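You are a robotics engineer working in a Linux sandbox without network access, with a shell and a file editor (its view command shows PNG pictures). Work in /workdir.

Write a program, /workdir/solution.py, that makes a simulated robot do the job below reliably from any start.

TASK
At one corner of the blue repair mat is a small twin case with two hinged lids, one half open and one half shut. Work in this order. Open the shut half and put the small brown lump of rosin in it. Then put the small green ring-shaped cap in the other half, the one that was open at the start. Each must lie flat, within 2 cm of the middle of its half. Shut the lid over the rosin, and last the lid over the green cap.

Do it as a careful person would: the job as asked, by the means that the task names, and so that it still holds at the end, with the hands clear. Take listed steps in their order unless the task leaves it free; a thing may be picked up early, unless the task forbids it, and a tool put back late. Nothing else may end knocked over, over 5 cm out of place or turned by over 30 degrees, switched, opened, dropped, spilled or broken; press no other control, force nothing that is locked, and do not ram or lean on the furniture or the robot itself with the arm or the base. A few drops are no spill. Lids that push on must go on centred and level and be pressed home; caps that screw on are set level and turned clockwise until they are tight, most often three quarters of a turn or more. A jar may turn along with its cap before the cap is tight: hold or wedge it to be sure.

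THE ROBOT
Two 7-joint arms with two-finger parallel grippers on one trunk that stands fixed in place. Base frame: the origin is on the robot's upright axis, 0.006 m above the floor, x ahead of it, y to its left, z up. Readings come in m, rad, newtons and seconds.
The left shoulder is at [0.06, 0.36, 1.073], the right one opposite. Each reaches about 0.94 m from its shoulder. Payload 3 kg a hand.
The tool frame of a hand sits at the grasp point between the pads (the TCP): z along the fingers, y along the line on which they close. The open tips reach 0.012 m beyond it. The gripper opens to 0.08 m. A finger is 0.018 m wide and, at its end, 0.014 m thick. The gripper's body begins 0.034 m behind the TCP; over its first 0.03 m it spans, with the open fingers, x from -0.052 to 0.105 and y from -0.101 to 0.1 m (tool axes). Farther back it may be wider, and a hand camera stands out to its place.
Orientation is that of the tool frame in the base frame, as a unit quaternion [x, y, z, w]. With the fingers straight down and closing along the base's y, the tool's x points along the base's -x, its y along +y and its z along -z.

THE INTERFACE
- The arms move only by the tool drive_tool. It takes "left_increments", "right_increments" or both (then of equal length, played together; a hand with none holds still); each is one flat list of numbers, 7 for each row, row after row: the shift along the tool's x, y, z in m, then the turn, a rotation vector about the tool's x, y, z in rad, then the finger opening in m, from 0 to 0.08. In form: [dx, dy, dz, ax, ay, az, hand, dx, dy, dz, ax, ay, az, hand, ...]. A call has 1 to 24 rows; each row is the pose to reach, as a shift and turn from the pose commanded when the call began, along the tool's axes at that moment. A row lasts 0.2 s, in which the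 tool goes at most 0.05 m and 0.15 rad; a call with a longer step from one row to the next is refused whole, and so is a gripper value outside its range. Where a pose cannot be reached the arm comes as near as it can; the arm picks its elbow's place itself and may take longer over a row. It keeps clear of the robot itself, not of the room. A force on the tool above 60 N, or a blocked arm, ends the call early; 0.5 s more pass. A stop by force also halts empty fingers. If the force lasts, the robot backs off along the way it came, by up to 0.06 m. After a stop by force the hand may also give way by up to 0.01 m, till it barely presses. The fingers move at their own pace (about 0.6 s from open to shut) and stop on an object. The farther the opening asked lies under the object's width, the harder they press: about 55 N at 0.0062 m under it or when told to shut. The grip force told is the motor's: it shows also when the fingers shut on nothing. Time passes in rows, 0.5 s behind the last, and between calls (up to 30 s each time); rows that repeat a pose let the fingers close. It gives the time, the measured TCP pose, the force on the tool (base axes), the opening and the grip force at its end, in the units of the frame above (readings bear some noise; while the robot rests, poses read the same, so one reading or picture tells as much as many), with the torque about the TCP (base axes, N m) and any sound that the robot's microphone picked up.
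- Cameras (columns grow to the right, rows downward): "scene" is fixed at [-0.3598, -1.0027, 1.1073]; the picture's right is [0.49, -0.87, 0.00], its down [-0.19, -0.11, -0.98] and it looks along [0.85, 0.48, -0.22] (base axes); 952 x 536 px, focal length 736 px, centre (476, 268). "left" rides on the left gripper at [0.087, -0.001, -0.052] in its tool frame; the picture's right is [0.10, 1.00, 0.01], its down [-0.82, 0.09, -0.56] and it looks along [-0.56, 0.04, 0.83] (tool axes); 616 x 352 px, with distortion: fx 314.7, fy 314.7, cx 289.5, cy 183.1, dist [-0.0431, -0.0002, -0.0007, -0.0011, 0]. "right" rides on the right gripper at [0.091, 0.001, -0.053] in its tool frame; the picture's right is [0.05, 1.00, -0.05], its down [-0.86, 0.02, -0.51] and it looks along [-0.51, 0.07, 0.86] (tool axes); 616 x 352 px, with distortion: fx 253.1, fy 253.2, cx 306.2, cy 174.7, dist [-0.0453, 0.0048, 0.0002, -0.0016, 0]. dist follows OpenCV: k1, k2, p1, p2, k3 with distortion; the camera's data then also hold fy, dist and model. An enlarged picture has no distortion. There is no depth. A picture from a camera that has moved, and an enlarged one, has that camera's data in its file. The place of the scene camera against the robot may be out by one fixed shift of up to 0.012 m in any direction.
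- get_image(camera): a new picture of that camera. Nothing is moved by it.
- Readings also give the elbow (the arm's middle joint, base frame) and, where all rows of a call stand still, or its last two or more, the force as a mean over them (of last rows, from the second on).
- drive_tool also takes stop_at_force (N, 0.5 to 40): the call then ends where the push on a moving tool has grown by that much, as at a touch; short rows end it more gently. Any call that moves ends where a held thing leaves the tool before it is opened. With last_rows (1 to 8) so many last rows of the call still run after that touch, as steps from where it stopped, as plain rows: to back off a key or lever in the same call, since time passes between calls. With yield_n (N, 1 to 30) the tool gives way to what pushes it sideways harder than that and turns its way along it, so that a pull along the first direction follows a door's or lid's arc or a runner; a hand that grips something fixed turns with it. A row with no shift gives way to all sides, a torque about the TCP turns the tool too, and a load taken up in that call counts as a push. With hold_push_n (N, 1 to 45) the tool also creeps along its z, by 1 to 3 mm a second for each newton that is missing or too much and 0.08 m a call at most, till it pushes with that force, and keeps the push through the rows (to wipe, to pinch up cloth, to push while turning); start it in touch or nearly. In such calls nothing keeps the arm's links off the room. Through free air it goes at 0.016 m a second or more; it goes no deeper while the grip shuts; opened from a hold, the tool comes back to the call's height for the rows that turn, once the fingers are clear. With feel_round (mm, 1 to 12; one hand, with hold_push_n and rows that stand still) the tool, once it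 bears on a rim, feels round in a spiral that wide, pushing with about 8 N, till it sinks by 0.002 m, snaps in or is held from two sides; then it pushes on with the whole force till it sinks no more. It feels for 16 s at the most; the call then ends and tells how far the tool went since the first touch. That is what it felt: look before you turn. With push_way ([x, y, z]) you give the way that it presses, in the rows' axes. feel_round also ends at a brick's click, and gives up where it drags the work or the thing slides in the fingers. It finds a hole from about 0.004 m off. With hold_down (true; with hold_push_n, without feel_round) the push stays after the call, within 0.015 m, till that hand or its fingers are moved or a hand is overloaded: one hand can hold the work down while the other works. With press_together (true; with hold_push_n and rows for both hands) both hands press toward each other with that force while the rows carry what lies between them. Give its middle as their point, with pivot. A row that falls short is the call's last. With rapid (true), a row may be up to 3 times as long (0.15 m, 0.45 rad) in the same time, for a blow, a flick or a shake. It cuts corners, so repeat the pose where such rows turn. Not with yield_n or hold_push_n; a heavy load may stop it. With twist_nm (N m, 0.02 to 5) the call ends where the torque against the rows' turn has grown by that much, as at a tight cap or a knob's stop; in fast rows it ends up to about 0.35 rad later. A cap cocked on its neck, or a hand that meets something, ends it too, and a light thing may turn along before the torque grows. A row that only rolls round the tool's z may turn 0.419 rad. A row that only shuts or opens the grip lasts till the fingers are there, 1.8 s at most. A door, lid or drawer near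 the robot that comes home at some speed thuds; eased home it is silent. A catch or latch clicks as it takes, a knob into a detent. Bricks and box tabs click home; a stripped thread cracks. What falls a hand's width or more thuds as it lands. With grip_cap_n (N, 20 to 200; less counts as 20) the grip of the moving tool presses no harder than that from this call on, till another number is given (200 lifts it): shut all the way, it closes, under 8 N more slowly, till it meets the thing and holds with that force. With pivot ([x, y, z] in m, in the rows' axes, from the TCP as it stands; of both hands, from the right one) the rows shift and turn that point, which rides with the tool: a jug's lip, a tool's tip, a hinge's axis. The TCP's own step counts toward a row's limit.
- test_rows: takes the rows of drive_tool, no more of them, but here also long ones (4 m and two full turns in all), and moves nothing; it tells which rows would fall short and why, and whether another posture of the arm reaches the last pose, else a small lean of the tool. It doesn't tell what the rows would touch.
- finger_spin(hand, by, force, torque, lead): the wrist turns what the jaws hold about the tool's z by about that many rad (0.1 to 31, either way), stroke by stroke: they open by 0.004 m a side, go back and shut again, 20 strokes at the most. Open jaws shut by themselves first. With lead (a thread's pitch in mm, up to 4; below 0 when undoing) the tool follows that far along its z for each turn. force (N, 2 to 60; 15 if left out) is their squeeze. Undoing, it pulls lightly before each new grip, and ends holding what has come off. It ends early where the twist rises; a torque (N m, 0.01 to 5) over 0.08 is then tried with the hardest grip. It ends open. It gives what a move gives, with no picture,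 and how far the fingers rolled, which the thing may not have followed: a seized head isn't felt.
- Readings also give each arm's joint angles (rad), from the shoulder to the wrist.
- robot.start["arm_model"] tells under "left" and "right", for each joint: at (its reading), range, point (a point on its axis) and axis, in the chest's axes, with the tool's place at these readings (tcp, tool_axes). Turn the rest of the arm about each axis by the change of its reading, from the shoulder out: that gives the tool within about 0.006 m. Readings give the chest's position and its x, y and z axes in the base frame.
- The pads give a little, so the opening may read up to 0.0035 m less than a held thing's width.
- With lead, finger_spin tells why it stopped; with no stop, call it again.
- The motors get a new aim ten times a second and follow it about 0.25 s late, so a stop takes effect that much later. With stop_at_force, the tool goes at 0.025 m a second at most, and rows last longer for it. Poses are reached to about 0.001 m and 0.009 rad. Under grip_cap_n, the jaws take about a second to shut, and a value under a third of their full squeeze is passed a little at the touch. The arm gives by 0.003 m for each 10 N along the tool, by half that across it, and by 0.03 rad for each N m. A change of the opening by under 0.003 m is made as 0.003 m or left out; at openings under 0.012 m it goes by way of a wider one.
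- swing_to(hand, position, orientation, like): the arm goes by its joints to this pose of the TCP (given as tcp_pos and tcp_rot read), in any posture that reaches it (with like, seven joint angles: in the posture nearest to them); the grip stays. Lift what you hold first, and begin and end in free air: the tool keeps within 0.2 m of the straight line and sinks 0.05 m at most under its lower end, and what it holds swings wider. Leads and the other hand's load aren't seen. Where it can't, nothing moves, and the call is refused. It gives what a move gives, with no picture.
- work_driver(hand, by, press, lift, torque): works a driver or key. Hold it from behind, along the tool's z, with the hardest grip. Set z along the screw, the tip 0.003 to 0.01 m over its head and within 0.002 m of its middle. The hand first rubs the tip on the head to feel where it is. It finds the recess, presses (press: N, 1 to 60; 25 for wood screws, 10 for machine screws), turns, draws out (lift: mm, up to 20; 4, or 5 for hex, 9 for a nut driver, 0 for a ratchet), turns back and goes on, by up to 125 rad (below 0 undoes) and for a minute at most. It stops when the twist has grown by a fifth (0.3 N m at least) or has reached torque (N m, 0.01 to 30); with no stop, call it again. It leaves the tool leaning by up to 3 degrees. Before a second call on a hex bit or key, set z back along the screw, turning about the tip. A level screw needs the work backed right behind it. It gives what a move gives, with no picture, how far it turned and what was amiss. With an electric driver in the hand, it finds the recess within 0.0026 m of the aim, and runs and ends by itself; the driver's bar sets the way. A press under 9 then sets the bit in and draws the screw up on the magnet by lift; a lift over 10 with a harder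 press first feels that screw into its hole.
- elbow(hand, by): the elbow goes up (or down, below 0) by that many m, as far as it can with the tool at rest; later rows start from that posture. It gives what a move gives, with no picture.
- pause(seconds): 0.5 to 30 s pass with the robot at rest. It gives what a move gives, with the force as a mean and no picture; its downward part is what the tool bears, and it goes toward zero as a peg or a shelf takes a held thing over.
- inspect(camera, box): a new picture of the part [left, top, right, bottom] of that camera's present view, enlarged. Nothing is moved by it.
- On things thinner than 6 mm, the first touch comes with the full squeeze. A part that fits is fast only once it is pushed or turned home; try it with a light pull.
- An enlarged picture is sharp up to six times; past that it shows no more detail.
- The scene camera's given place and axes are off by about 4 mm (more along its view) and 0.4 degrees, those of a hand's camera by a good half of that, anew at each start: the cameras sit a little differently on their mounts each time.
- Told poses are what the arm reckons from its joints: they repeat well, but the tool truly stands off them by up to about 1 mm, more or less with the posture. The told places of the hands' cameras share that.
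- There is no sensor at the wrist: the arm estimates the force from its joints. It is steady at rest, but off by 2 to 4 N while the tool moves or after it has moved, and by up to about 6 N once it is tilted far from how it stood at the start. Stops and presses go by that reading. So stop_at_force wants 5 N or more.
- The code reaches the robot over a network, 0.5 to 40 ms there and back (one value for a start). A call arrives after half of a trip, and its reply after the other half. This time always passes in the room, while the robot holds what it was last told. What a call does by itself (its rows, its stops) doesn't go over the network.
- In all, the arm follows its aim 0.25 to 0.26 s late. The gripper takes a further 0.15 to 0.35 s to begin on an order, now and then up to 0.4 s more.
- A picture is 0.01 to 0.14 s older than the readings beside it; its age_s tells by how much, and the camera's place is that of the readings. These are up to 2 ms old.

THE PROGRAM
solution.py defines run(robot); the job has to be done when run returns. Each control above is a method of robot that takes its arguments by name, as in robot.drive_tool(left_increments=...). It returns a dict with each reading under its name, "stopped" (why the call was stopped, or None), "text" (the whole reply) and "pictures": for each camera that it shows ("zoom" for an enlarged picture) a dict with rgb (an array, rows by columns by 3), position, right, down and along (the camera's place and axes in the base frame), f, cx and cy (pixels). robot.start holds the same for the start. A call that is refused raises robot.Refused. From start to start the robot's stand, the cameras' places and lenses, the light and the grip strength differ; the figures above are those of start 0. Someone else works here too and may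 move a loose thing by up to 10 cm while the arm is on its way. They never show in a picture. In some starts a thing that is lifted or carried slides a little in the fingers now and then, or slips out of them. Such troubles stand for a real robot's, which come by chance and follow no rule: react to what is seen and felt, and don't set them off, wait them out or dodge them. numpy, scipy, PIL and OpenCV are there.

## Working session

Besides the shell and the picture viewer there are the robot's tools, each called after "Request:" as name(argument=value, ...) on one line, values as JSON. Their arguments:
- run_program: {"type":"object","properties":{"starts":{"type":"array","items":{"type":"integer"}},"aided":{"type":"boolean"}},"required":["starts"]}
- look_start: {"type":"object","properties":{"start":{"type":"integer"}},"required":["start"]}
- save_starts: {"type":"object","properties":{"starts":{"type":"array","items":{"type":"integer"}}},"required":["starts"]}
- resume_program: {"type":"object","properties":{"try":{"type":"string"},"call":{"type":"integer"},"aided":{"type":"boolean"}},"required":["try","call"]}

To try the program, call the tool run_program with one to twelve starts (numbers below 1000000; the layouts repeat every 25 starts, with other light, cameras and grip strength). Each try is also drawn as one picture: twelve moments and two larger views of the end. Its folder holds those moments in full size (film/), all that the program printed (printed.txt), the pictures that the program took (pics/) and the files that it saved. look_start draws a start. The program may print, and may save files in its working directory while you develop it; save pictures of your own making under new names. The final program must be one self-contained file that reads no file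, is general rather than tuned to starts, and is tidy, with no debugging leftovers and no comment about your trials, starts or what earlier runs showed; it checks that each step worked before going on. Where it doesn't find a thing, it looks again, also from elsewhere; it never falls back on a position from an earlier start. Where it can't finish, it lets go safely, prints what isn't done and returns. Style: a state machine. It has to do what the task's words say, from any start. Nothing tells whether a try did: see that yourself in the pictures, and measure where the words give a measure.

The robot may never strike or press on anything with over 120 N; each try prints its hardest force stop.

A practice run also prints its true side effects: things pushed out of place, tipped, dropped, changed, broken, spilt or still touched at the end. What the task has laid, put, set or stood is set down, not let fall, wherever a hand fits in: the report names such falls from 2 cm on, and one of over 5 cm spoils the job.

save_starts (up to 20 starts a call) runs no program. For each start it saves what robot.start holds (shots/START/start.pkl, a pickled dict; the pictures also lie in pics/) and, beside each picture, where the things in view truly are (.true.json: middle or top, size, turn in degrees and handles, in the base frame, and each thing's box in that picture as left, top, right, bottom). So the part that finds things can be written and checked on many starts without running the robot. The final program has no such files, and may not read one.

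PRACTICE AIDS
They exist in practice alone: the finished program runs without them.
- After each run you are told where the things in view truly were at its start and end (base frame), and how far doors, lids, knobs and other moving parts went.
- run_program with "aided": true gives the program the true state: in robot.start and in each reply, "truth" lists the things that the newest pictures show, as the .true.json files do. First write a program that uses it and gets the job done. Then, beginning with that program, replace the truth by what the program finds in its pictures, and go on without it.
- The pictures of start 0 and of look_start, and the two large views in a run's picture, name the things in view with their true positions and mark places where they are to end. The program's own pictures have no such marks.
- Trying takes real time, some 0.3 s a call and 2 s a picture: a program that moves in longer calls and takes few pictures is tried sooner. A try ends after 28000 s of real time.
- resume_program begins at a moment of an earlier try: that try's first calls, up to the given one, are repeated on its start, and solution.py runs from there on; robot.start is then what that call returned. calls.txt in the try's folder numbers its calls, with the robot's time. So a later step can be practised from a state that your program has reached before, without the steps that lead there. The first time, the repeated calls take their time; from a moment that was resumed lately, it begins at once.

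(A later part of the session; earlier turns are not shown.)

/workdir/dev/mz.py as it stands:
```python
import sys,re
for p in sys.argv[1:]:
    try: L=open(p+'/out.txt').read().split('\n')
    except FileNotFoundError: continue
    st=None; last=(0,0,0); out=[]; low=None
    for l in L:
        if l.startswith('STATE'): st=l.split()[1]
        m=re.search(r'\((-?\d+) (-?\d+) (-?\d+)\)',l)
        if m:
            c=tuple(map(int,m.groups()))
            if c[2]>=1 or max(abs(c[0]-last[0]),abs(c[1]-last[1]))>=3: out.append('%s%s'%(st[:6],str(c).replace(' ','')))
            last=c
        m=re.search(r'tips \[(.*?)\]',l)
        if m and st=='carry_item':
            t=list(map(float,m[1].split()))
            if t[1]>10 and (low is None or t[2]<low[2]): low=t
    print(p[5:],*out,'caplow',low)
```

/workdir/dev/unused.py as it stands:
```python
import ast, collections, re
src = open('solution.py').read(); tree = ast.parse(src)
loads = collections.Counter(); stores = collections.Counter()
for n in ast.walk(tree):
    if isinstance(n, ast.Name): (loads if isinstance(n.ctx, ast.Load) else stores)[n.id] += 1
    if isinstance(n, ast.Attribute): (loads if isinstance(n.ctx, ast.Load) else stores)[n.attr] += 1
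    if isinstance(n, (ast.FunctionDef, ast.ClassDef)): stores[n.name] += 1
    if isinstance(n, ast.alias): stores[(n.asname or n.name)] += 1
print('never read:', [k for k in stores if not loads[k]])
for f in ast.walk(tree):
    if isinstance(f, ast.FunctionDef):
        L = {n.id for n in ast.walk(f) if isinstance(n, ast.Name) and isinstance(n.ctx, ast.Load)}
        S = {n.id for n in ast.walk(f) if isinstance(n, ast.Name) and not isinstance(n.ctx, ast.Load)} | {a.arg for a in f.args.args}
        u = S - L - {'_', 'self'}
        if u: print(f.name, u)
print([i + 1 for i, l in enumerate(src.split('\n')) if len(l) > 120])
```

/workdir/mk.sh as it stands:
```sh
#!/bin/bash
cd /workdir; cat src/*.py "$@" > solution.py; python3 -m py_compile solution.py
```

```bash
cd /workdir && python3 dev/pn.py runs/038* | cut -c1-200; python3 dev/mz.py runs/038*; for s in 28 36 29; do ./lg 038_start$s "STATE lever" | grep "^ t" | tail -8 | head -5 | cut -c1-130; echo; done
```

```text
038_start18 caplow None
038_start28 caplow None
038_start29 caplow None
038_start34 caplow None
038_start36 caplow None
038_start57 caplow None
 t49.4 n1 tips [-66.2 -64.2 -7.7] att [86.7 7.3 0.5] w45.2 g1 F [3.3 -18.9 42.1] M [0.3 2.1 -1.9] q4 2.34 lid 0.2 (1 -2 0) 
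 t50.1 n1 tips [-66.2 -64.1 -7.7] att [86.9 7.4 0.7] w45.2 g1 F [2. -19.2 40.7] M [0.3 2.5 -2.1] q4 2.34 lid 0.3 (0 -2 0) 
 t50.9 n1 tips [-66.1 -64.3 -8.1] att [86.9 8.8 0.9] w45.2 g2 F [-1.3 -19.7 41.4] M [0.4 1.6 -2.3] q4 2.35 lid 1.9 (0 -2 0) 
 t51.7 n1 tips [-66.1 -64.2 -8.5] att [87.1 11. 0.8] w45.6 g5 F [-3.2 -21.3 46.] M [0.5 1.4 -2.1] q4 2.37 lid 4.8 (0 -2 0) 
 t53.6 n7 tips [-66.4 -64.4 -6.6] att [87. 10.6 0.8] w44.9 g0 F [-0.2 -0.3 6.7] M [-0.1 0.3 -0.3] q4 2.37 lid 6.3 (0 -2 0) 

 t48.5 n1 tips [-66.1 -64.4 -7.3] att [86.4 7.3 0.8] w45.3 g2 F [0.9 -17.1 40.7] M [0.2 2.1 -2.] q4 1.60 lid 0.2 (0 0 0) 
 t49.3 n1 tips [-66.1 -64.4 -7.4] att [86.5 7.7 1.] w45.3 g2 F [-1.8 -19.4 42.] M [0.3 2.4 -2.5] q4 1.60 lid 0.6 (0 0 0) 
 t50.0 n1 tips [-66.1 -64.4 -7.6] att [86.5 8.8 0.9] w45.5 g3 F [-2.8 -21.5 42.7] M [0.5 1.6 -2.5] q4 1.61 lid 2.1 (0 0 0) 
 t50.7 n1 tips [-66. -64.2 -8.1] att [86.7 10.8 0.7] w45.9 g5 F [-3.1 -18.3 42.7] M [0.4 1.4 -2.5] q4 1.63 lid 4.6 (0 0 0) 
 t53.0 n9 tips [-66.2 -64.5 -6.4] att [86.3 10.7 0.5] w45.1 g1 F [-1.4 -0.7 4.9] M [-0. 0.2 -0.3] q4 1.64 lid 6.0 (0 0 0) 

 t52.7 n1 tips [-66.2 -64.4 -7.2] att [86.7 7.5 0.3] w45.8 g2 F [-0.5 -15.4 39.3] M [0.3 2. -1.5] q4 1.80 lid 0.2 (-1 2 0) 
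 t53.4 n1 tips [-66.2 -64.3 -7.2] att [86.7 7.6 0.1] w45.8 g2 F [-1.2 -16.9 42.5] M [0.3 2.4 -1.7] q4 1.80 lid 0.2 (-1 2 0) 
 t54.2 n1 tips [-66.4 -64.1 -7.7] att [86.8 9.2 0.1] w45.9 g4 F [-1.9 -18.7 43.8] M [0.4 1.7 -2.] q4 1.82 lid 2.2 (-1 2 0) 
 t54.9 n1 tips [-66.2 -64.2 -8.] att [87. 11.2 0.1] w46.4 g5 F [-3.5 -18.9 44.5] M [0.5 1.5 -2.] q4 1.85 lid 4.8 (-1 2 0) 
 t57.4 n10 tips [-66.8 -64.4 -6.4] att [86.7 11. 0.2] w45.2 g1 F [-1.7 -0.7 6.4] M [0.1 0.4 -0.2] q4 1.85 lid 6.2 (-1 2 0) 
```

```bash
cd /workdir && python3 dev/pn.py runs/038_start18; ls runs/038_start18; for s in 18 28 36 57 29; do ./lg 038_start$s "STATE pinch" | awk '/STATE check/{exit} 1' | grep "^ t" | tail -6 | cut -c1-130; echo; done; tail -3 runs/038_start18/out.txt
```

```text
calls.txt
film
film.png
out.txt
pics
printed.txt
rec.pkl
solution.py
 t26.8 n1 tips [-39.8 -27.5 -4.6] att [0.2 -0.1 3.5] w61.2 g52 F [2.9 1.9 4.] M [-1. 0.6 0.4] q4 1.14 lid 0.0 (1 -1 0) 
 t27.5 n1 tips [-39.7 -27.5 -4.6] att [0.2 -0. 3.6] w61.2 g51 F [5.6 5.4 3.1] M [-1.3 0.5 0.4] q4 1.14 lid 0.1 (1 -1 0) 
 t28.2 n1 tips [-40. -27.8 -4.7] att [0.3 -0.1 3.7] w61.2 g51 F [6.3 7. 2.2] M [-1.7 0.3 0.5] q4 1.15 lid 0.1 (1 -1 0) 
 t29.1 n2 tips [-40.2 -28.7 -4.7] att [0.2 -0.2 3.5] w61.2 g52 F [2.3 -1.3 0.1] M [-0.2 0.1 0.1] q4 1.14 lid 0.0 (0 -1 0) 
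 t30.2 n1 tips [-39.9 -27.3 -5.1] att [0.2 -0.2 3.5] w71.1 g0 F [1.4 0.1 -0.2] M [-0.1 0.1 0.1] q4 1.13 lid -0.0 (0 -1 0) 
 t30.9 n1 tips [-40.4 -27.7 14.4] att [0.2 -0.2 3.5] w71.1 g0 F [1.3 -1.8 -1.1] M [0.2 0.1 0.1] q4 1.16 lid -0.0 (0 -1 0) 

 t27.6 n1 tips [-40. -27.3 -5.5] att [0.2 0.1 4.1] w61.2 g54 F [2.5 1.2 5.4] M [-0.9 0.3 0.1] q4 2.12 lid 0.0 (0 0 0) 
 t28.3 n1 tips [-39.9 -27.4 -5.7] att [0.2 -0.1 4.3] w61.2 g54 F [1.5 3.4 6.] M [-1.2 0.2 0.3] q4 2.12 lid 0.1 (0 0 0) 
 t29.1 n1 tips [-39.9 -27.4 -6.8] att [0.2 0. 5.2] w61.2 g55 F [-0.7 3.5 5.3] M [-1.4 0.1 0.3] q4 2.13 lid 0.1 (0 0 0) 
 t30.0 n2 tips [-39.5 -28.5 -6.5] att [0. -0.1 4.9] w61.2 g54 F [-0.3 3.5 2.2] M [-0.8 0.2 -0.2] q4 2.13 lid 0.0 (0 -2 0) 
 t31.1 n1 tips [-39.4 -28.7 -7.1] att [0. -0.1 4.9] w71.4 g0 F [0.3 -0.7 0.3] M [0.1 0.2 -0.] q4 2.13 lid -0.0 (1 -2 0) 
 t31.9 n1 tips [-39.7 -28.6 12.6] att [0. -0.1 4.9] w71.4 g0 F [-1.5 -0.9 0.1] M [0.1 -0.1 -0.2] q4 2.14 lid -0.0 (1 -2 0) 

 t26.8 n1 tips [-40. -27.2 -4.7] att [0.3 -0.1 3.6] w61.0 g64 F [-0.3 0.8 3.4] M [-0.6 -0.2 0.2] q4 1.28 lid 0.0 (0 0 0) 
 t27.5 n1 tips [-40. -27.2 -4.6] att [0.3 -0.1 3.6] w61.0 g63 F [1.5 3.8 2.4] M [-1. 0.1 0.3] q4 1.28 lid 0.1 (0 0 0) 
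 t28.2 n1 tips [-40. -27.2 -4.8] att [0.3 -0.3 3.7] w61.0 g63 F [2.9 6.2 2.] M [-1.5 0.2 0.4] q4 1.29 lid 0.3 (0 0 0) 
 t29.2 n2 tips [-40. -27.3 -4.7] att [0.1 -0.1 3.6] w61.0 g64 F [-0.2 0.4 -1.6] M [0.6 -0.1 0.5] q4 1.28 lid 0.0 (0 0 0) 
 t30.3 n1 tips [-40.1 -27.3 -5.2] att [0.2 -0.2 3.6] w71.0 g0 F [-1.1 0.4 -1.] M [0.1 -0. 0.1] q4 1.28 lid -0.0 (0 0 0) 
 t31.0 n1 tips [-40.8 -27.9 14.] att [0.2 -0.3 3.5] w71.0 g0 F [0.2 1.2 -0.9] M [-0.1 0.2 0.1] q4 1.30 lid -0.0 (0 0 0) 

 t28.8 n1 tips [-40.3 -28.7 -5.2] att [0.3 0.1 4.7] w61.2 g54 F [3.5 1.6 -1.5] M [-0.7 -0.7 0.5] q4 1.04 lid 0.9 (0 -2 0) 
 t29.5 n1 tips [-40.3 -28.7 -5.5] att [0.3 0.1 5.5] w61.2 g54 F [4.9 1.6 1.8] M [-0.9 -0.1 0.1] q4 1.06 lid 1.9 (0 -2 0) 
 t30.2 n1 tips [-40.2 -28.8 -5.8] att [0.1 0.1 7.2] w61.5 g54 F [0.7 -2.1 3.6] M [-0.3 -0.3 -0.1] q4 1.10 lid 4.5 (0 -2 0) 
 t31.2 n2 tips [-40.2 -28.8 -5.7] att [0.1 0.1 6.9] w61.4 g54 F [2.3 1.9 -0.3] M [0. -0.4 -0.1] q4 1.10 lid 4.1 (0 -2 0) 
 t32.3 n1 tips [-40.2 -28.9 -6.7] att [0.2 -0.1 7.4] w71.4 g0 F [3.7 0.4 -1.9] M [0.1 0.2 0.1] q4 1.10 lid 8.2 (0 -2 0) 
 t33.2 n1 tips [-40.2 -28.7 13.3] att [0.2 0. 7.5] w71.4 g0 F [1.2 -0.5 -1.1] M [0.3 0. -0.2] q4 1.12 lid 8.2 (0 -2 0) 

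 t30.3 n1 tips [-40. -26.8 -6.] att [0. -0.2 4.7] w61.4 g32 F [-0.5 4.9 3.9] M [-1.1 0.1 0.3] q4 1.53 lid 0.1 (0 0 0) 
 t31.1 n1 tips [-39.9 -26.9 -6.7] att [0.2 -0.4 5.3] w61.4 g32 F [-0.3 4.8 2.4] M [-1.2 0.1 0.1] q4 1.53 lid 0.1 (0 0 0) 
 t32.6 n1 tips [-40.2 -30.4 -7.8] att [-0.2 0. 8.7] w54.5 g0 F [-2.5 0.8 1.8] M [-0.1 0.1 0.2] q4 1.53 lid -0.0 (-1 2 0) row 1: th
 t33.3 n1 tips [-40.3 -30. -7.6] att [-0.2 -0.1 8.6] w54.5 g1 F [-1.2 1. -0.5] M [-0. 0. 0.2] q4 1.53 lid -0.0 (-1 2 0) 
 t34.4 n1 tips [-40.2 -29.9 -8.8] att [-0.2 -0.1 8.6] w71.5 g0 F [-1. 1.4 -0.2] M [-0. 0.1 0.2] q4 1.53 lid -0.0 (-1 2 0) 
 t35.1 n1 tips [-40.4 -30. 10.9] att [-0.3 -0.1 8.6] w71.5 g0 F [-0.1 0.6 -0.8] M [-0.1 0.1 0.] q4 1.54 lid -0.0 (-1 2 0) 

  lid wide half 7.5 true 7.1
  lid narrow half 98.0 true 101.5
END ['open the shut half', 'put the rosin in', 'put the green cap in', 'shut the wide half', 'shut the narrow half'] {'find the blue mat': 1, 'make out the case': 1, 'free the lid from its catch': 2}
```

```bash
cd /workdir && ./mk.sh && python3 dev/unused.py && cp solution.py /tmp/final_v2.py && md5sum solution.py && tail -3 solution.py
```

```text
never read: ['__init__', '_']
[]
70901b6f56c8b2874d36e8a3757106c0  solution.py

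def run(robot):
    Job(robot).run()
```

Request:
run_program(starts=[20,21,22,23,143,228,305,414,532,676])

```text
start 20: the program ran to its end; ended at 161 s after 116 calls; force stops 0; side effects: none; picture: runs/039_start20/film.png
truly, at the start (base frame, m): right screw box lid middle [0.812, -0.327, 0.789], turned to -0.0 degrees (shut 0.0, open 110.0); rosin lump middle [0.693, -0.275, 0.785], turned -137.0 degrees; silicone repair mat middle [0.631, -0.327, 0.785], turned -136.0 degrees; green tube cap middle [0.635, -0.236, 0.784], turned -123.0 degrees; left screw box lid middle [0.871, -0.311, 0.811], turned to 106.0 degrees (shut 0.0, open 110.0); yellow-capped screwdriver middle [0.416, -0.394, 0.786], turned 155.0 degrees; bamboo toothbrush middle [0.449, -0.426, 0.789], turned -19.0 degrees; green screwdriver middle [0.445, -0.436, 0.786], turned 158.0 degrees; old phone battery middle [0.504, -0.341, 0.787], turned -140.0 degrees; nozzle cap middle [0.635, -0.581, 0.896], turned 175.0 degrees; opened phone middle [0.512, -0.334, 0.787], turned -140.0 degrees; curved paper cutting middle [0.329, -0.459, 0.782], its own corners [[0.315, -0.448, 0.782], [0.311, -0.45, 0.782], [0.338, -0.477, 0.782], [0.347, -0.466, 0.782]], 100% lying open; long paper cutting middle [0.412, -0.51, 0.781], its own corners [[0.411, -0.471, 0.779], [0.392, -0.544, 0.782], [0.404, -0.542, 0.782], [0.428, -0.487, 0.779]], 100% lying open; plastic pry sheet middle [0.367, -0.501, 0.782], its own corners [[0.372, -0.469, 0.782], [0.335, -0.499, 0.782], [0.381, -0.544, 0.782], [0.409, -0.506, 0.782]], 100% lying open; front camera module middle [0.539, -0.497, 0.784], turned -87.0 degrees; mouse wheel middle [0.322, -0.563, 0.801], turned to -0.0 degrees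 (shut 0.0, open 360.0)
truly, at the end (base frame, m): right screw box lid middle [0.811, -0.327, 0.789], turned to -0.0 degrees (shut 0.0, open 110.0); rosin lump middle [0.809, -0.324, 0.785], turned 129.0 degrees; silicone repair mat middle [0.63, -0.327, 0.785], turned -136.0 degrees; green tube cap middle [0.847, -0.288, 0.784], turned -100.0 degrees; left screw box lid middle [0.85, -0.29, 0.789], turned to -0.0 degrees (shut 0.0, open 110.0); spare logic board middle [0.774, -0.304, 0.783], turned -134.0 degrees; alcohol bottle cap middle [0.789, -0.131, 0.958], turned -46.0 degrees; phone back cover middle [0.724, -0.207, 0.786], turned -136.0 degrees; camera module middle [0.787, -0.284, 0.784], turned 53.0 degrees; SIM tray middle [0.725, -0.186, 0.784], turned -148.0 degrees; spare charging board middle [0.812, -0.264, 0.784], turned -159.0 degrees; alcohol bottle middle [0.789, -0.131, 0.869], turned -46.0 degrees; opened phone middle [0.512, -0.334, 0.787], turned -140.0 degrees; board cover plate middle [0.824, -0.241, 0.786], turned -143.0 degrees; old phone battery middle [0.503, -0.341, 0.787], turned -140.0 degrees; toothpick middle [0.609, -0.504, 0.783], turned -51.0 degrees
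truly, parts that move: right screw box lid turns from 0 (shut) to 110 (open) degrees: -0 at the start, -0 to 104.9 on the way, -0 at the end; left screw box lid turns from 0 (shut) to 110 (open) degrees: 106 at the start, -0 to 106 on the way, -0 at the end; mouse wheel turns from 0 (shut) to 360 (open) degrees: -0 at the start, -0 to -0 on the way, -0 at the end; left desk drawer slides from 0 (shut) to 310 (open) mm: 0 at the start, 0 to 0 on the way, 0 at the end
Done.

start 21: the program ran to its end; ended at 190 s after 123 calls; force stops 0; side effects: none; picture: runs/039_start21/film.png
truly, at the start (base frame, m): right screw box lid middle [0.843, -0.372, 0.799], turned to -0.0 degrees (shut 0.0, open 110.0); rosin lump middle [0.728, -0.311, 0.795], turned -141.0 degrees; silicone repair mat middle [0.662, -0.359, 0.795], turned -140.0 degrees; green tube cap middle [0.674, -0.258, 0.794], turned -147.0 degrees; left screw box lid middle [0.904, -0.361, 0.821], turned to 110.0 degrees (shut 0.0, open 110.0); yellow-capped screwdriver middle [0.442, -0.41, 0.797], turned 151.0 degrees; green screwdriver middle [0.469, -0.454, 0.796], turned 154.0 degrees; bamboo toothbrush middle [0.474, -0.444, 0.799], turned -23.0 degrees; nozzle cap middle [0.648, -0.612, 0.906], turned 171.0 degrees; long paper cutting middle [0.43, -0.525, 0.791], its own corners [[0.432, -0.486, 0.789], [0.408, -0.557, 0.792], [0.42, -0.557, 0.792], [0.448, -0.504, 0.789]], 100% lying open; plastic pry sheet middle [0.386, -0.513, 0.792], its own corners [[0.393, -0.482, 0.792], [0.355, -0.509, 0.792], [0.398, -0.557, 0.792], [0.428, -0.521, 0.792]], 100% lying open; curved paper cutting middle [0.351, -0.468, 0.792], its own corners [[0.339, -0.456, 0.792], [0.334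, -0.458, 0.792], [0.359, -0.487, 0.792], [0.369, -0.476, 0.792]], 100% lying open; old phone battery middle [0.534, -0.363, 0.797], turned -144.0 degrees; laptop's Ctrl key middle [0.609, -0.637, 0.862], slid to -0.0 (shut 0.0, open 0.002); laptop's Fn key middle [0.593, -0.65, 0.862], slid to -0.0 (shut 0.0, open 0.002); laptop's Home key middle [0.577, -0.664, 0.862], slid to -0.0 (shut 0.0, open 0.002)
truly, at the end (base frame, m): right screw box lid middle [0.842, -0.372, 0.799], turned to 0.0 degrees (shut 0.0, open 110.0); rosin lump middle [0.84, -0.369, 0.795], turned 127.0 degrees; silicone repair mat middle [0.661, -0.359, 0.795], turned -140.0 degrees; green tube cap middle [0.879, -0.335, 0.794], turned -147.0 degrees; left screw box lid middle [0.883, -0.337, 0.799], turned to -0.0 degrees (shut 0.0, open 110.0); alcohol bottle cap middle [0.833, -0.174, 0.968], turned -62.0 degrees; spare logic board middle [0.806, -0.346, 0.793], turned -138.0 degrees; phone back cover middle [0.763, -0.245, 0.796], turned -140.0 degrees; camera module middle [0.82, -0.327, 0.794], turned 49.0 degrees; SIM tray middle [0.766, -0.225, 0.794], turned -152.0 degrees; spare charging board middle [0.847, -0.309, 0.794], turned -163.0 degrees; alcohol bottle middle [0.833, -0.174, 0.879], turned -62.0 degrees; opened phone middle [0.542, -0.357, 0.797], turned -144.0 degrees; board cover plate middle [0.86, -0.287, 0.796], turned -147.0 degrees; old phone battery middle [0.533, -0.363, 0.797], turned -144.0 degrees; left desk drawer middle [0.661, -0.409, 0.691], slid to 0.0 (shut 0.0, open 0.31)
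truly, parts that move: right screw box lid turns from 0 (shut) to 110 (open) degrees: -0 at the start, -0 to 105.9 on the way, 0 at the end; left screw box lid turns from 0 (shut) to 110 (open) degrees: 110 at the start, -0 to 110 on the way, -0 at the end; laptop's Ctrl key slides from 0 (shut) to 2 (open) mm: -0 at the start, -0 to -0 on the way, -0 at the end; laptop's Fn key slides from 0 (shut) to 2 (open) mm: -0 at the start, -0 to -0 on the way, -0 at the end; laptop's Home key slides from 0 (shut) to 2 (open) mm: -0 at the start, -0 to -0 on the way, -0 at the end; left desk drawer slides from 0 (shut) to 310 (open) mm: 0 at the start, 0 to 0 on the way, 0 at the end
Done.

start 22: the program ran to its end; ended at 215 s after 129 calls; force stops 0; side effects: none; picture: runs/039_start22/film.png
truly, at the start (base frame, m): right screw box lid middle [0.877, -0.263, 0.793], turned to -0.0 degrees (shut 0.0, open 110.0); rosin lump middle [0.756, -0.218, 0.789], turned -134.0 degrees; silicone repair mat middle [0.696, -0.274, 0.788], turned -132.0 degrees; green tube cap middle [0.697, -0.172, 0.788], turned 21.0 degrees; left screw box lid middle [0.935, -0.242, 0.816], turned to 103.6 degrees (shut 0.0, open 110.0); yellow-capped screwdriver middle [0.485, -0.353, 0.79], turned 159.0 degrees; bamboo toothbrush middle [0.521, -0.383, 0.793], turned -15.0 degrees; green screwdriver middle [0.517, -0.394, 0.79], turned 162.0 degrees; alcohol bottle cap middle [0.845, -0.07, 0.962], turned -42.0 degrees; curved paper cutting middle [0.403, -0.423, 0.786], its own corners [[0.389, -0.413, 0.786], [0.384, -0.415, 0.786], [0.413, -0.441, 0.786], [0.421, -0.429, 0.786]], 100% lying open; old phone battery middle [0.57, -0.295, 0.791], turned -137.0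 degrees; plastic pry sheet middle [0.444, -0.463, 0.786], its own corners [[0.446, -0.431, 0.786], [0.411, -0.463, 0.786], [0.46, -0.505, 0.786], [0.485, -0.466, 0.786]], 100% lying open; long paper cutting middle [0.489, -0.469, 0.785], its own corners [[0.486, -0.43, 0.783], [0.471, -0.504, 0.786], [0.482, -0.502, 0.786], [0.504, -0.445, 0.783]], 100% lying open; opened phone middle [0.578, -0.288, 0.791], turned -137.0 degrees; mouse wheel middle [0.402, -0.528, 0.805], turned to -0.0 degrees (shut 0.0, open 360.0); computer mouse middle [0.383, -0.512, 0.802], turned -130.0 degrees
truly, at the end (base frame, m): right screw box lid middle [0.874, -0.263, 0.793], turned to -0.0 degrees (shut 0.0, open 110.0); rosin lump middle [0.871, -0.26, 0.789], turned 136.0 degrees; silicone repair mat middle [0.693, -0.274, 0.788], turned -132.0 degrees; green tube cap middle [0.908, -0.221, 0.788], turned 5.0 degrees; left screw box lid middle [0.91, -0.223, 0.793], turned to -0.0 degrees (shut 0.0, open 110.0); alcohol bottle cap middle [0.845, -0.07, 0.962], turned -42.0 degrees; spare logic board middle [0.835, -0.242, 0.787], turned -131.0 degrees; phone back cover middle [0.779, -0.148, 0.79], turned -133.0 degrees; camera module middle [0.847, -0.222, 0.788], turned 57.0 degrees; SIM tray middle [0.779, -0.127, 0.788], turned -145.0 degrees; spare charging board middle [0.87, -0.2, 0.788], turned -156.0 degrees; alcohol bottle middle [0.845, -0.07, 0.873], turned -42.0 degrees; opened phone middle [0.575, -0.288, 0.791], turned -137.0 degrees; board cover plate middle [0.881, -0.177, 0.79], turned -140.0 degrees; old phone battery middle [0.567, -0.295, 0.791], turned -137.0 degrees; toothpick middle [0.683, -0.452, 0.787], turned -48.0 degrees
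truly, parts that move: right screw box lid turns from 0 (shut) to 110 (open) degrees: -0 at the start, -0 to 107.9 on the way, -0 at the end; left screw box lid turns from 0 (shut) to 110 (open) degrees: 103.6 at the start, -0 to 103.6 on the way, -0 at the end; mouse wheel turns from 0 (shut) to 360 (open) degrees: -0 at the start, -0 to -0 on the way, -0 at the end; left desk drawer slides from 0 (shut) to 310 (open) mm: 0 at the start, 0 to 0 on the way, 0 at the end
Done.

start 23: the program ran to its end; ended at 182 s after 122 calls; force stops 0; side effects: none; picture: runs/039_start23/film.png
truly, at the start (base frame, m): right screw box lid middle [0.81, -0.279, 0.781], turned to -0.0 degrees (shut 0.0, open 110.0); rosin lump middle [0.689, -0.233, 0.777], turned -134.0 degrees; silicone repair mat middle [0.629, -0.288, 0.776], turned -133.0 degrees; green tube cap middle [0.631, -0.194, 0.776], turned 47.0 degrees; left screw box lid middle [0.87, -0.26, 0.803], turned to 110.0 degrees (shut 0.0, open 110.0); yellow-capped screwdriver middle [0.418, -0.366, 0.778], turned 158.0 degrees; bamboo toothbrush middle [0.453, -0.396, 0.781], turned -16.0 degrees; green screwdriver middle [0.449, -0.407, 0.778], turned 161.0 degrees; curved paper cutting middle [0.334, -0.435, 0.774], its own corners [[0.32, -0.425, 0.774], [0.316, -0.427, 0.774], [0.344, -0.453, 0.774], [0.353, -0.441, 0.774]], 100% lying open; plastic pry sheet middle [0.375, -0.476, 0.774], its own corners [[0.378, -0.443, 0.774], [0.343, -0.475, 0.774], [0.391, -0.517, 0.774], [0.417, -0.478, 0.774]], 100% lying open; long paper cutting middle [0.42, -0.482, 0.773], its own corners [[0.417, -0.443, 0.771], [0.402, -0.516, 0.774], [0.413, -0.514, 0.774], [0.435, -0.458, 0.771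]], 100% lying open; mouse wheel middle [0.333, -0.54, 0.793], turned to -0.0 degrees (shut 0.0, open 360.0); computer mouse middle [0.314, -0.524, 0.79], turned -130.0 degrees; old phone battery middle [0.503, -0.308, 0.779], turned -137.0 degrees; pointed paper cutting middle [0.366, -0.539, 0.774], its own corners [[0.356, -0.528, 0.774], [0.347, -0.538, 0.774], [0.379, -0.547, 0.774], [0.38, -0.546, 0.774]], 100% lying open; opened phone middle [0.511, -0.301, 0.779], turned -137.0 degrees
truly, at the end (base frame, m): right screw box lid middle [0.81, -0.278, 0.781], turned to 0.0 degrees (shut 0.0, open 110.0); rosin lump middle [0.808, -0.274, 0.777], turned 134.0 degrees; silicone repair mat middle [0.629, -0.288, 0.776], turned -133.0 degrees; green tube cap middle [0.844, -0.237, 0.776], turned 46.0 degrees; left screw box lid middle [0.846, -0.239, 0.781], turned to -0.0 degrees (shut 0.0, open 110.0); alcohol bottle cap middle [0.782, -0.09, 0.95], turned -33.0 degrees; spare logic board middle [0.771, -0.257, 0.775], turned -131.0 degrees; phone back cover middle [0.716, -0.163, 0.778], turned -133.0 degrees; camera module middle [0.783, -0.237, 0.776], turned 56.0 degrees; SIM tray middle [0.716, -0.142, 0.776], turned -145.0 degrees; alcohol bottle middle [0.782, -0.09, 0.861], turned -33.0 degrees; spare charging board middle [0.807, -0.216, 0.776], turned -156.0 degrees; opened phone middle [0.511, -0.301, 0.779], turned -137.0 degrees; board cover plate middle [0.818, -0.192, 0.778], turned -140.0 degrees; old phone battery middle [0.503, -0.309, 0.779], turned -137.0 degrees; toothpick middle [0.618, -0.466, 0.775], turned -48.0 degrees
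truly, parts that move: right screw box lid turns from 0 (shut) to 110 (open) degrees: -0 at the start, -0 to 104.6 on the way, 0 at the end; left screw box lid turns from 0 (shut) to 110 (open) degrees: 110 at the start, -0 to 110 on the way, -0 at the end; mouse wheel turns from 0 (shut) to 360 (open) degrees: -0 at the start, -0 to -0 on the way, -0 at the end; left desk drawer slides from 0 (shut) to 310 (open) mm: 0 at the start, 0 to 0 on the way, 0 at the end
Done.

start 143: the program ran to its end; ended at 177 s after 118 calls; force stops 0; side effects: none; picture: runs/039_start143/film.png
truly, at the start (base frame, m): right screw box lid middle [0.84, -0.277, 0.785], turned to -0.0 degrees (shut 0.0, open 110.0); rosin lump middle [0.718, -0.233, 0.781], turned -134.0 degrees; silicone repair mat middle [0.659, -0.288, 0.78], turned -132.0 degrees; green tube cap middle [0.658, -0.191, 0.78], turned -145.0 degrees; left screw box lid middle [0.897, -0.256, 0.808], turned to 101.5 degrees (shut 0.0, open 110.0); nozzle cap middle [0.679, -0.541, 0.892], turned 178.0 degrees; yellow-capped screwdriver middle [0.448, -0.368, 0.782], turned 159.0 degrees; bamboo toothbrush middle [0.484, -0.398, 0.785], turned -15.0 degrees; green screwdriver middle [0.48, -0.409, 0.782], turned 162.0 degrees; old phone battery middle [0.533, -0.31, 0.783], turned -137.0 degrees; alcohol bottle cap middle [0.809, -0.088, 0.954], turned -31.0 degrees; opened phone middle [0.541, -0.302, 0.783], turned -137.0 degrees; front camera module middle [0.577, -0.464, 0.78], turned -84.0 degrees; laptop's Ctrl key middle [0.644, -0.571, 0.848], slid to -0.0 (shut 0.0, open 0.002); long paper cutting middle [0.452, -0.483, 0.777], its own corners [[0.448, -0.445, 0.775],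 [0.434, -0.519, 0.778], [0.445, -0.516, 0.778], [0.466, -0.46, 0.775]], 100% lying open; laptop's Fn key middle [0.629, -0.587, 0.848], slid to -0.0 (shut 0.0, open 0.002)
truly, at the end (base frame, m): right screw box lid middle [0.838, -0.277, 0.785], turned to 0.0 degrees (shut 0.0, open 110.0); rosin lump middle [0.835, -0.274, 0.781], turned 131.0 degrees; silicone repair mat middle [0.657, -0.288, 0.78], turned -132.0 degrees; green tube cap middle [0.871, -0.235, 0.78], turned -146.0 degrees; left screw box lid middle [0.874, -0.237, 0.785], turned to -0.0 degrees (shut 0.0, open 110.0); alcohol bottle cap middle [0.809, -0.088, 0.954], turned -31.0 degrees; spare logic board middle [0.799, -0.256, 0.779], turned -131.0 degrees; phone back cover middle [0.743, -0.162, 0.782], turned -133.0 degrees; camera module middle [0.811, -0.236, 0.78], turned 56.0 degrees; SIM tray middle [0.743, -0.141, 0.78], turned -145.0 degrees; alcohol bottle middle [0.809, -0.088, 0.864], turned -31.0 degrees; spare charging board middle [0.835, -0.214, 0.779], turned -156.0 degrees; board cover plate middle [0.845, -0.191, 0.781], turned -140.0 degrees; opened phone middle [0.539, -0.302, 0.783], turned -137.0 degrees; old phone battery middle [0.531, -0.31, 0.783], turned -137.0 degrees; antenna board middle [0.633, -0.468, 0.78], turned -41.0 degrees
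truly, parts that move: right screw box lid turns from 0 (shut) to 110 (open) degrees: -0 at the start, -0 to 105.4 on the way, 0 at the end; left screw box lid turns from 0 (shut) to 110 (open) degrees: 101.5 at the start, -0 to 101.5 on the way, -0 at the end; laptop's Ctrl key slides from 0 (shut) to 2 (open) mm: -0 at the start, -0 to -0 on the way, -0 at the end; laptop's Fn key slides from 0 (shut) to 2 (open) mm: -0 at the start, -0 to -0 on the way, -0 at the end; left desk drawer slides from 0 (shut) to 310 (open) mm: 0 at the start, 0 to 0 on the way, 0 at the end
Done.

start 228: the program ran to its end; ended at 169 s after 114 calls; force stops 0; side effects: none; picture: runs/039_start228/film.png
truly, at the start (base frame, m): right screw box lid middle [0.451, -0.803, 0.793], turned to -0.0 degrees (shut 0.0, open 110.0); rosin lump middle [0.394, -0.686, 0.789], turned -177.0 degrees; silicone repair mat middle [0.313, -0.685, 0.789], turned -176.0 degrees; green tube cap middle [0.377, -0.619, 0.788], turned 2.0 degrees; left screw box lid middle [0.507, -0.83, 0.815], turned to 110.0 degrees (shut 0.0, open 110.0); alcohol bottle cap middle [0.559, -0.638, 0.963], turned -81.0 degrees; alcohol bottle middle [0.559, -0.638, 0.873], turned -81.0 degrees; opened phone middle [0.218, -0.614, 0.792], turned 180.0 degrees; old phone battery middle [0.207, -0.614, 0.792], turned 180.0 degrees; SIM tray middle [0.477, -0.639, 0.788], turned 172.0 degrees; phone back cover middle [0.462, -0.654, 0.79], turned -177.0 degrees; yellow-capped screwdriver middle [0.105, -0.597, 0.791], turned 115.0 degrees; spare logic board middle [0.437, -0.761, 0.788], turned -174.0 degrees; camera module middle [0.46, -0.754, 0.788], turned 13.0 degrees; bamboo toothbrush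 middle [0.111, -0.643, 0.794], turned -59.0 degrees
truly, at the end (base frame, m): right screw box lid middle [0.452, -0.801, 0.793], turned to -0.0 degrees (shut 0.0, open 110.0); silicone repair mat middle [0.313, -0.685, 0.789], turned -176.0 degrees; left screw box lid middle [0.506, -0.797, 0.793], turned to -0.0 degrees (shut 0.0, open 110.0); spare logic board middle [0.438, -0.759, 0.788], turned -174.0 degrees; phone back cover middle [0.462, -0.652, 0.79], turned -176.0 degrees; camera module middle [0.461, -0.753, 0.788], turned 13.0 degrees; SIM tray middle [0.477, -0.637, 0.788], turned 172.0 degrees; alcohol bottle middle [0.559, -0.638, 0.873], turned -81.0 degrees; spare charging board middle [0.493, -0.753, 0.788], turned 161.0 degrees; board cover plate middle [0.516, -0.743, 0.79], turned 177.0 degrees; opened phone middle [0.218, -0.613, 0.792], turned 180.0 degrees; old phone battery middle [0.207, -0.613, 0.792], turned 180.0 degrees; toothpick middle [0.183, -0.807, 0.787], turned -91.0 degrees; nozzle cap middle [0.152, -0.882, 0.9], turned 135.0 degrees; solder wire coil middle [0.174, -0.824, 0.788], turned -177.0 degrees; left desk drawer middle [0.283, -0.725, 0.686], slid to 0.0 (shut 0.0, open 0.31)
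truly, parts that move: right screw box lid turns from 0 (shut) to 110 (open) degrees: -0 at the start, -0 to 107.6 on the way, -0 at the end; left screw box lid turns from 0 (shut) to 110 (open) degrees: 110 at the start, -0 to 110 on the way, -0 at the end; left desk drawer slides from 0 (shut) to 310 (open) mm: 0 at the start, 0 to 0 on the way, 0 at the end
Done.

start 305: the program ran to its end; ended at 210 s after 151 calls; force stops 0; side effects: none; picture: runs/039_start305/film.png
truly, at the start (base frame, m): right screw box lid middle [0.82, -0.237, 0.783], turned to -0.0 degrees (shut 0.0, open 110.0); rosin lump middle [0.698, -0.193, 0.779], turned -133.0 degrees; silicone repair mat middle [0.639, -0.249, 0.778], turned -132.0 degrees; green tube cap middle [0.643, -0.151, 0.777], turned -122.0 degrees; left screw box lid middle [0.879, -0.218, 0.804], turned to 110.0 degrees (shut 0.0, open 110.0); alcohol bottle cap middle [0.784, -0.046, 0.952], turned -43.0 degrees; nozzle cap middle [0.66, -0.502, 0.889], turned 179.0 degrees; alcohol bottle middle [0.784, -0.046, 0.862], turned -43.0 degrees; laptop's Ctrl key middle [0.626, -0.532, 0.846], slid to -0.0 (shut 0.0, open 0.002); laptop's Fn key middle [0.612, -0.548, 0.846], slid to -0.0 (shut 0.0, open 0.002); green screwdriver middle [0.461, -0.371, 0.78], turned 162.0 degrees; laptop's Home key middle [0.597, -0.563, 0.846], slid to -0.0 (shut 0.0, open 0.002); laptop's Shift key middle [0.63, -0.556, 0.854], slid to -0.0 (shut 0.0, open 0.002); bamboo toothbrush middle [0.465, -0.36, 0.783], turned -15.0 degrees; yellow-capped screwdriver middle [0.429, -0.33, 0.78], turned 159.0 degrees; laptop's Alt key middle [0.582, -0.579, 0.846], slid to -0.0 (shut 0.0, open 0.002)
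truly, at the end (base frame, m): right screw box lid middle [0.821, -0.234, 0.783], turned to 0.0 degrees (shut 0.0, open 110.0); rosin lump middle [0.819, -0.231, 0.779], turned 135.0 degrees; silicone repair mat middle [0.641, -0.248, 0.778], turned -131.0 degrees; green tube cap middle [0.855, -0.191, 0.777], turned -121.0 degrees; left screw box lid middle [0.857, -0.193, 0.783], turned to -0.0 degrees (shut 0.0, open 110.0); alcohol bottle cap middle [0.784, -0.046, 0.952], turned -43.0 degrees; spare logic board middle [0.782, -0.214, 0.777], turned -130.0 degrees; phone back cover middle [0.725, -0.12, 0.779], turned -132.0 degrees; camera module middle [0.794, -0.193, 0.777], turned 57.0 degrees; SIM tray middle [0.724, -0.1, 0.778], turned -144.0 degrees; alcohol bottle middle [0.784, -0.046, 0.862], turned -43.0 degrees; spare charging board middle [0.817, -0.171, 0.777], turned -155.0 degrees; board cover plate middle [0.827, -0.148, 0.779], turned -139.0 degrees; opened phone middle [0.523, -0.263, 0.781], turned -136.0 degrees; old phone battery middle [0.515, -0.271, 0.781], turned -136.0 degrees; antenna board middle [0.619, -0.428, 0.778], turned -40.0 degrees
truly, parts that move: right screw box lid turns from 0 (shut) to 110 (open) degrees: -0 at the start, -0 to 106.8 on the way, 0 at the end; left screw box lid turns from 0 (shut) to 110 (open) degrees: 110 at the start, -0 to 110 on the way, -0 at the end; laptop's Ctrl key slides from 0 (shut) to 2 (open) mm: -0 at the start, -0 to -0 on the way, -0 at the end; laptop's Fn key slides from 0 (shut) to 2 (open) mm: -0 at the start, -0 to -0 on the way, -0 at the end; laptop's Home key slides from 0 (shut) to 2 (open) mm: -0 at the start, -0 to -0 on the way, -0 at the end; laptop's Shift key slides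 from 0 (shut) to 2 (open) mm: -0 at the start, -0 to -0 on the way, -0 at the end; laptop's Alt key slides from 0 (shut) to 2 (open) mm: -0 at the start, -0 to -0 on the way, -0 at the end; left desk drawer slides from 0 (shut) to 310 (open) mm: 0 at the start, 0 to 0 on the way, 0 at the end
Done.

start 414: the program ran to its end; ended at 171 s after 110 calls; force stops 0; side effects: none; picture: runs/039_start414/film.png
truly, at the start (base frame, m): right screw box lid middle [0.767, -0.296, 0.791], turned to -0.0 degrees (shut 0.0, open 110.0); rosin lump middle [0.645, -0.25, 0.787], turned -134.0 degrees; silicone repair mat middle [0.585, -0.305, 0.786], turned -133.0 degrees; green tube cap middle [0.592, -0.205, 0.786], turned 35.0 degrees; left screw box lid middle [0.825, -0.277, 0.813], turned to 106.1 degrees (shut 0.0, open 110.0); nozzle cap middle [0.603, -0.559, 0.898], turned 178.0 degrees; alcohol bottle cap middle [0.737, -0.107, 0.96], turned -41.0 degrees; bamboo toothbrush middle [0.409, -0.413, 0.791], turned -16.0 degrees; yellow-capped screwdriver middle [0.374, -0.383, 0.788], turned 158.0 degrees; green screwdriver middle [0.406, -0.424, 0.788], turned 161.0 degrees; old phone battery middle [0.459, -0.326, 0.789], turned -137.0 degrees; opened phone middle [0.467, -0.318, 0.789], turned -137.0 degrees; front camera module middle [0.502, -0.48, 0.786], turned -84.0 degrees; long paper cutting middle [0.376, -0.499, 0.783], its own corners [[0.373, -0.46, 0.781], [0.358, -0.534, 0.784], [0.37, -0.532, 0.784], [0.391, -0.475, 0.781]], 100% lying open; laptop's Ctrl key middle [0.568, -0.588, 0.854], slid to -0.0 (shut 0.0, open 0.002); laptop's Fn key middle [0.553, -0.603, 0.854], slid to -0.0 (shut 0.0, open 0.002)
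truly, at the end (base frame, m): right screw box lid middle [0.766, -0.296, 0.791], turned to -0.0 degrees (shut 0.0, open 110.0); rosin lump middle [0.764, -0.293, 0.787], turned 135.0 degrees; silicone repair mat middle [0.585, -0.306, 0.786], turned -133.0 degrees; green tube cap middle [0.8, -0.254, 0.786], turned 35.0 degrees; left screw box lid middle [0.803, -0.256, 0.791], turned to -0.0 degrees (shut 0.0, open 110.0); alcohol bottle cap middle [0.737, -0.107, 0.96], turned -41.0 degrees; spare logic board middle [0.728, -0.275, 0.785], turned -131.0 degrees; phone back cover middle [0.672, -0.18, 0.788], turned -133.0 degrees; camera module middle [0.74, -0.254, 0.786], turned 56.0 degrees; SIM tray middle [0.673, -0.159, 0.786], turned -145.0 degrees; alcohol bottle middle [0.737, -0.107, 0.871], turned -41.0 degrees; spare charging board middle [0.763, -0.233, 0.786], turned -156.0 degrees; opened phone middle [0.467, -0.318, 0.789], turned -137.0 degrees; board cover plate middle [0.774, -0.21, 0.788], turned -140.0 degrees; old phone battery middle [0.459, -0.326, 0.789], turned -137.0 degrees; antenna board middle [0.56, -0.485, 0.786], turned -41.0 degrees
truly, parts that move: right screw box lid turns from 0 (shut) to 110 (open) degrees: -0 at the start, -0 to 108 on the way, -0 at the end; left screw box lid turns from 0 (shut) to 110 (open) degrees: 106.1 at the start, -0 to 106.2 on the way, -0 at the end; laptop's Ctrl key slides from 0 (shut) to 2 (open) mm: -0 at the start, -0 to -0 on the way, -0 at the end; laptop's Fn key slides from 0 (shut) to 2 (open) mm: -0 at the start, -0 to -0 on the way, -0 at the end; left desk drawer slides from 0 (shut) to 310 (open) mm: 0 at the start, 0 to 0 on the way, 0 at the end
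Done.

start 532: the program ran to its end; ended at 185 s after 129 calls; force stops 0; side effects: none; picture: runs/039_start532/film.png
truly, at the start (base frame, m): right screw box lid middle [0.855, -0.278, 0.782], turned to -0.0 degrees (shut 0.0, open 110.0); rosin lump middle [0.734, -0.232, 0.778], turned -134.0 degrees; silicone repair mat middle [0.674, -0.288, 0.778], turned -133.0 degrees; green tube cap middle [0.676, -0.186, 0.777], turned 39.0 degrees; left screw box lid middle [0.914, -0.26, 0.804], turned to 110.0 degrees (shut 0.0, open 110.0); nozzle cap middle [0.691, -0.541, 0.889], turned 178.0 degrees; yellow-capped screwdriver middle [0.462, -0.365, 0.78], turned 158.0 degrees; bamboo toothbrush middle [0.498, -0.395, 0.783], turned -16.0 degrees; green screwdriver middle [0.494, -0.406, 0.779], turned 161.0 degrees; old phone battery middle [0.548, -0.308, 0.781], turned -137.0 degrees; opened phone middle [0.556, -0.3, 0.781], turned -137.0 degrees; long paper cutting middle [0.465, -0.481, 0.774], its own corners [[0.462, -0.442, 0.772], [0.447, -0.516, 0.775], [0.458, -0.514, 0.775], [0.48, -0.457, 0.772]], 100% lying open; front camera module middle [0.591, -0.462, 0.777], turned -84.0 degrees; laptop's Ctrl key middle [0.656, -0.57, 0.846], slid to -0.0 (shut 0.0, open 0.002); plastic pry sheet middle [0.42, -0.475, 0.775], its own corners [[0.422, -0.442, 0.775], [0.387, -0.474, 0.775], [0.436, -0.516, 0.775], [0.461, -0.477, 0.775]], 100% lying open; curved paper cutting middle [0.379, -0.434, 0.775], its own corners [[0.365, -0.424, 0.775], [0.361, -0.426, 0.775], [0.389, -0.452, 0.775], [0.397, -0.44, 0.775]], 100% lying open
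truly, at the end (base frame, m): right screw box lid middle [0.855, -0.28, 0.782], turned to 0.0 degrees (shut 0.0, open 110.0); rosin lump middle [0.851, -0.276, 0.778], turned 131.0 degrees; silicone repair mat middle [0.674, -0.288, 0.778], turned -133.0 degrees; green tube cap middle [0.89, -0.238, 0.777], turned 39.0 degrees; left screw box lid middle [0.892, -0.24, 0.782], turned to -0.0 degrees (shut 0.0, open 110.0); alcohol bottle cap middle [0.826, -0.089, 0.952], turned -39.0 degrees; spare logic board middle [0.817, -0.259, 0.777], turned -131.0 degrees; phone back cover middle [0.762, -0.164, 0.779], turned -134.0 degrees; camera module middle [0.829, -0.239, 0.777], turned 56.0 degrees; SIM tray middle [0.763, -0.143, 0.777], turned -146.0 degrees; spare charging board middle [0.853, -0.217, 0.777], turned -157.0 degrees; alcohol bottle middle [0.826, -0.089, 0.862], turned -39.0 degrees; opened phone middle [0.556, -0.3, 0.781], turned -137.0 degrees; old phone battery middle [0.548, -0.308, 0.781], turned -137.0 degrees; board cover plate middle [0.864, -0.194, 0.779], turned -141.0 degrees; toothpick middle [0.661, -0.466, 0.776], turned -48.0 degrees
truly, parts that move: right screw box lid turns from 0 (shut) to 110 (open) degrees: -0 at the start, -0 to 109.2 on the way, 0 at the end; left screw box lid turns from 0 (shut) to 110 (open) degrees: 110 at the start, -0 to 110 on the way, -0 at the end; laptop's Ctrl key slides from 0 (shut) to 2 (open) mm: -0 at the start, -0 to -0 on the way, -0 at the end; left desk drawer slides from 0 (shut) to 310 (open) mm: 0 at the start, 0 to 0 on the way, 0 at the end
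Done.

start 676: the program ran to its end; ended at 177 s after 118 calls; force stops 0; side effects: none; picture: runs/039_start676/film.png
truly, at the start (base frame, m): right screw box lid middle [0.639, 0.094, 0.794], turned to -0.0 degrees (shut 0.0, open 110.0); rosin lump middle [0.524, 0.034, 0.791], turned -86.0 degrees; silicone repair mat middle [0.526, -0.048, 0.79], turned -84.0 degrees; green tube cap middle [0.457, 0.019, 0.789], turned 117.0 degrees; left screw box lid middle [0.665, 0.151, 0.816], turned to 110.0 degrees (shut 0.0, open 110.0); alcohol bottle cap middle [0.476, 0.198, 0.964], turned 7.0 degrees; nozzle cap middle [0.727, -0.202, 0.901], turned -134.0 degrees; laptop's Ctrl key middle [0.726, -0.248, 0.858], slid to -0.0 (shut 0.0, open 0.002); laptop's Fn key middle [0.727, -0.269, 0.858], slid to -0.0 (shut 0.0, open 0.002); laptop's Shift key middle [0.746, -0.261, 0.866], slid to -0.0 (shut 0.0, open 0.002); green screwdriver middle [0.495, -0.261, 0.792], turned -150.0 degrees; old phone battery middle [0.457, -0.155, 0.793], turned -89.0 degrees; bamboo toothbrush middle [0.49, -0.251, 0.795], turned 33.0 degrees; laptop's Caps key middle [0.765, -0.254, 0.874], slid to -0.0 (shut 0.0, open 0.002); opened phone middle [0.457, -0.144, 0.793], turned -89.0 degrees; laptop's Home key middle [0.729, -0.29, 0.858], slid to -0.0 (shut 0.0, open 0.002)
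truly, at the end (base frame, m): right screw box lid middle [0.639, 0.093, 0.795], turned to 0.0 degrees (shut 0.0, open 110.0); rosin lump middle [0.635, 0.093, 0.79], turned -177.0 degrees; silicone repair mat middle [0.526, -0.048, 0.79], turned -84.0 degrees; green tube cap middle [0.622, 0.135, 0.789], turned 119.0 degrees; left screw box lid middle [0.634, 0.147, 0.794], turned to -0.0 degrees (shut 0.0, open 110.0); alcohol bottle cap middle [0.476, 0.198, 0.964], turned 7.0 degrees; spare logic board middle [0.598, 0.078, 0.789], turned -83.0 degrees; phone back cover middle [0.49, 0.1, 0.791], turned -85.0 degrees; camera module middle [0.591, 0.101, 0.789], turned 104.0 degrees; SIM tray middle [0.475, 0.114, 0.79], turned -97.0 degrees; spare charging board middle [0.59, 0.133, 0.789], turned -108.0 degrees; alcohol bottle middle [0.476, 0.198, 0.874], turned 7.0 degrees; opened phone middle [0.457, -0.145, 0.793], turned -89.0 degrees; board cover plate middle [0.58, 0.156, 0.791], turned -92.0 degrees; old phone battery middle [0.457, -0.156, 0.793], turned -89.0 degrees; toothpick middle [0.651, -0.175, 0.788], turned 0.0 degrees
truly, parts that move: right screw box lid turns from 0 (shut) to 110 (open) degrees: -0 at the start, -0 to 106.3 on the way, 0 at the end; left screw box lid turns from 0 (shut) to 110 (open) degrees: 110 at the start, -0 to 110 on the way, -0 at the end; laptop's Ctrl key slides from 0 (shut) to 2 (open) mm: -0 at the start, -0 to -0 on the way, -0 at the end; laptop's Fn key slides from 0 (shut) to 2 (open) mm: -0 at the start, -0 to -0 on the way, -0 at the end; laptop's Shift key slides from 0 (shut) to 2 (open) mm: -0 at the start, -0 to -0 on the way, -0 at the end; laptop's Caps key slides from 0 (shut) to 2 (open) mm: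 -0 at the start, -0 to -0 on the way, -0 at the end; laptop's Home key slides from 0 (shut) to 2 (open) mm: -0 at the start, -0 to -0 on the way, -0 at the end
Done.
```

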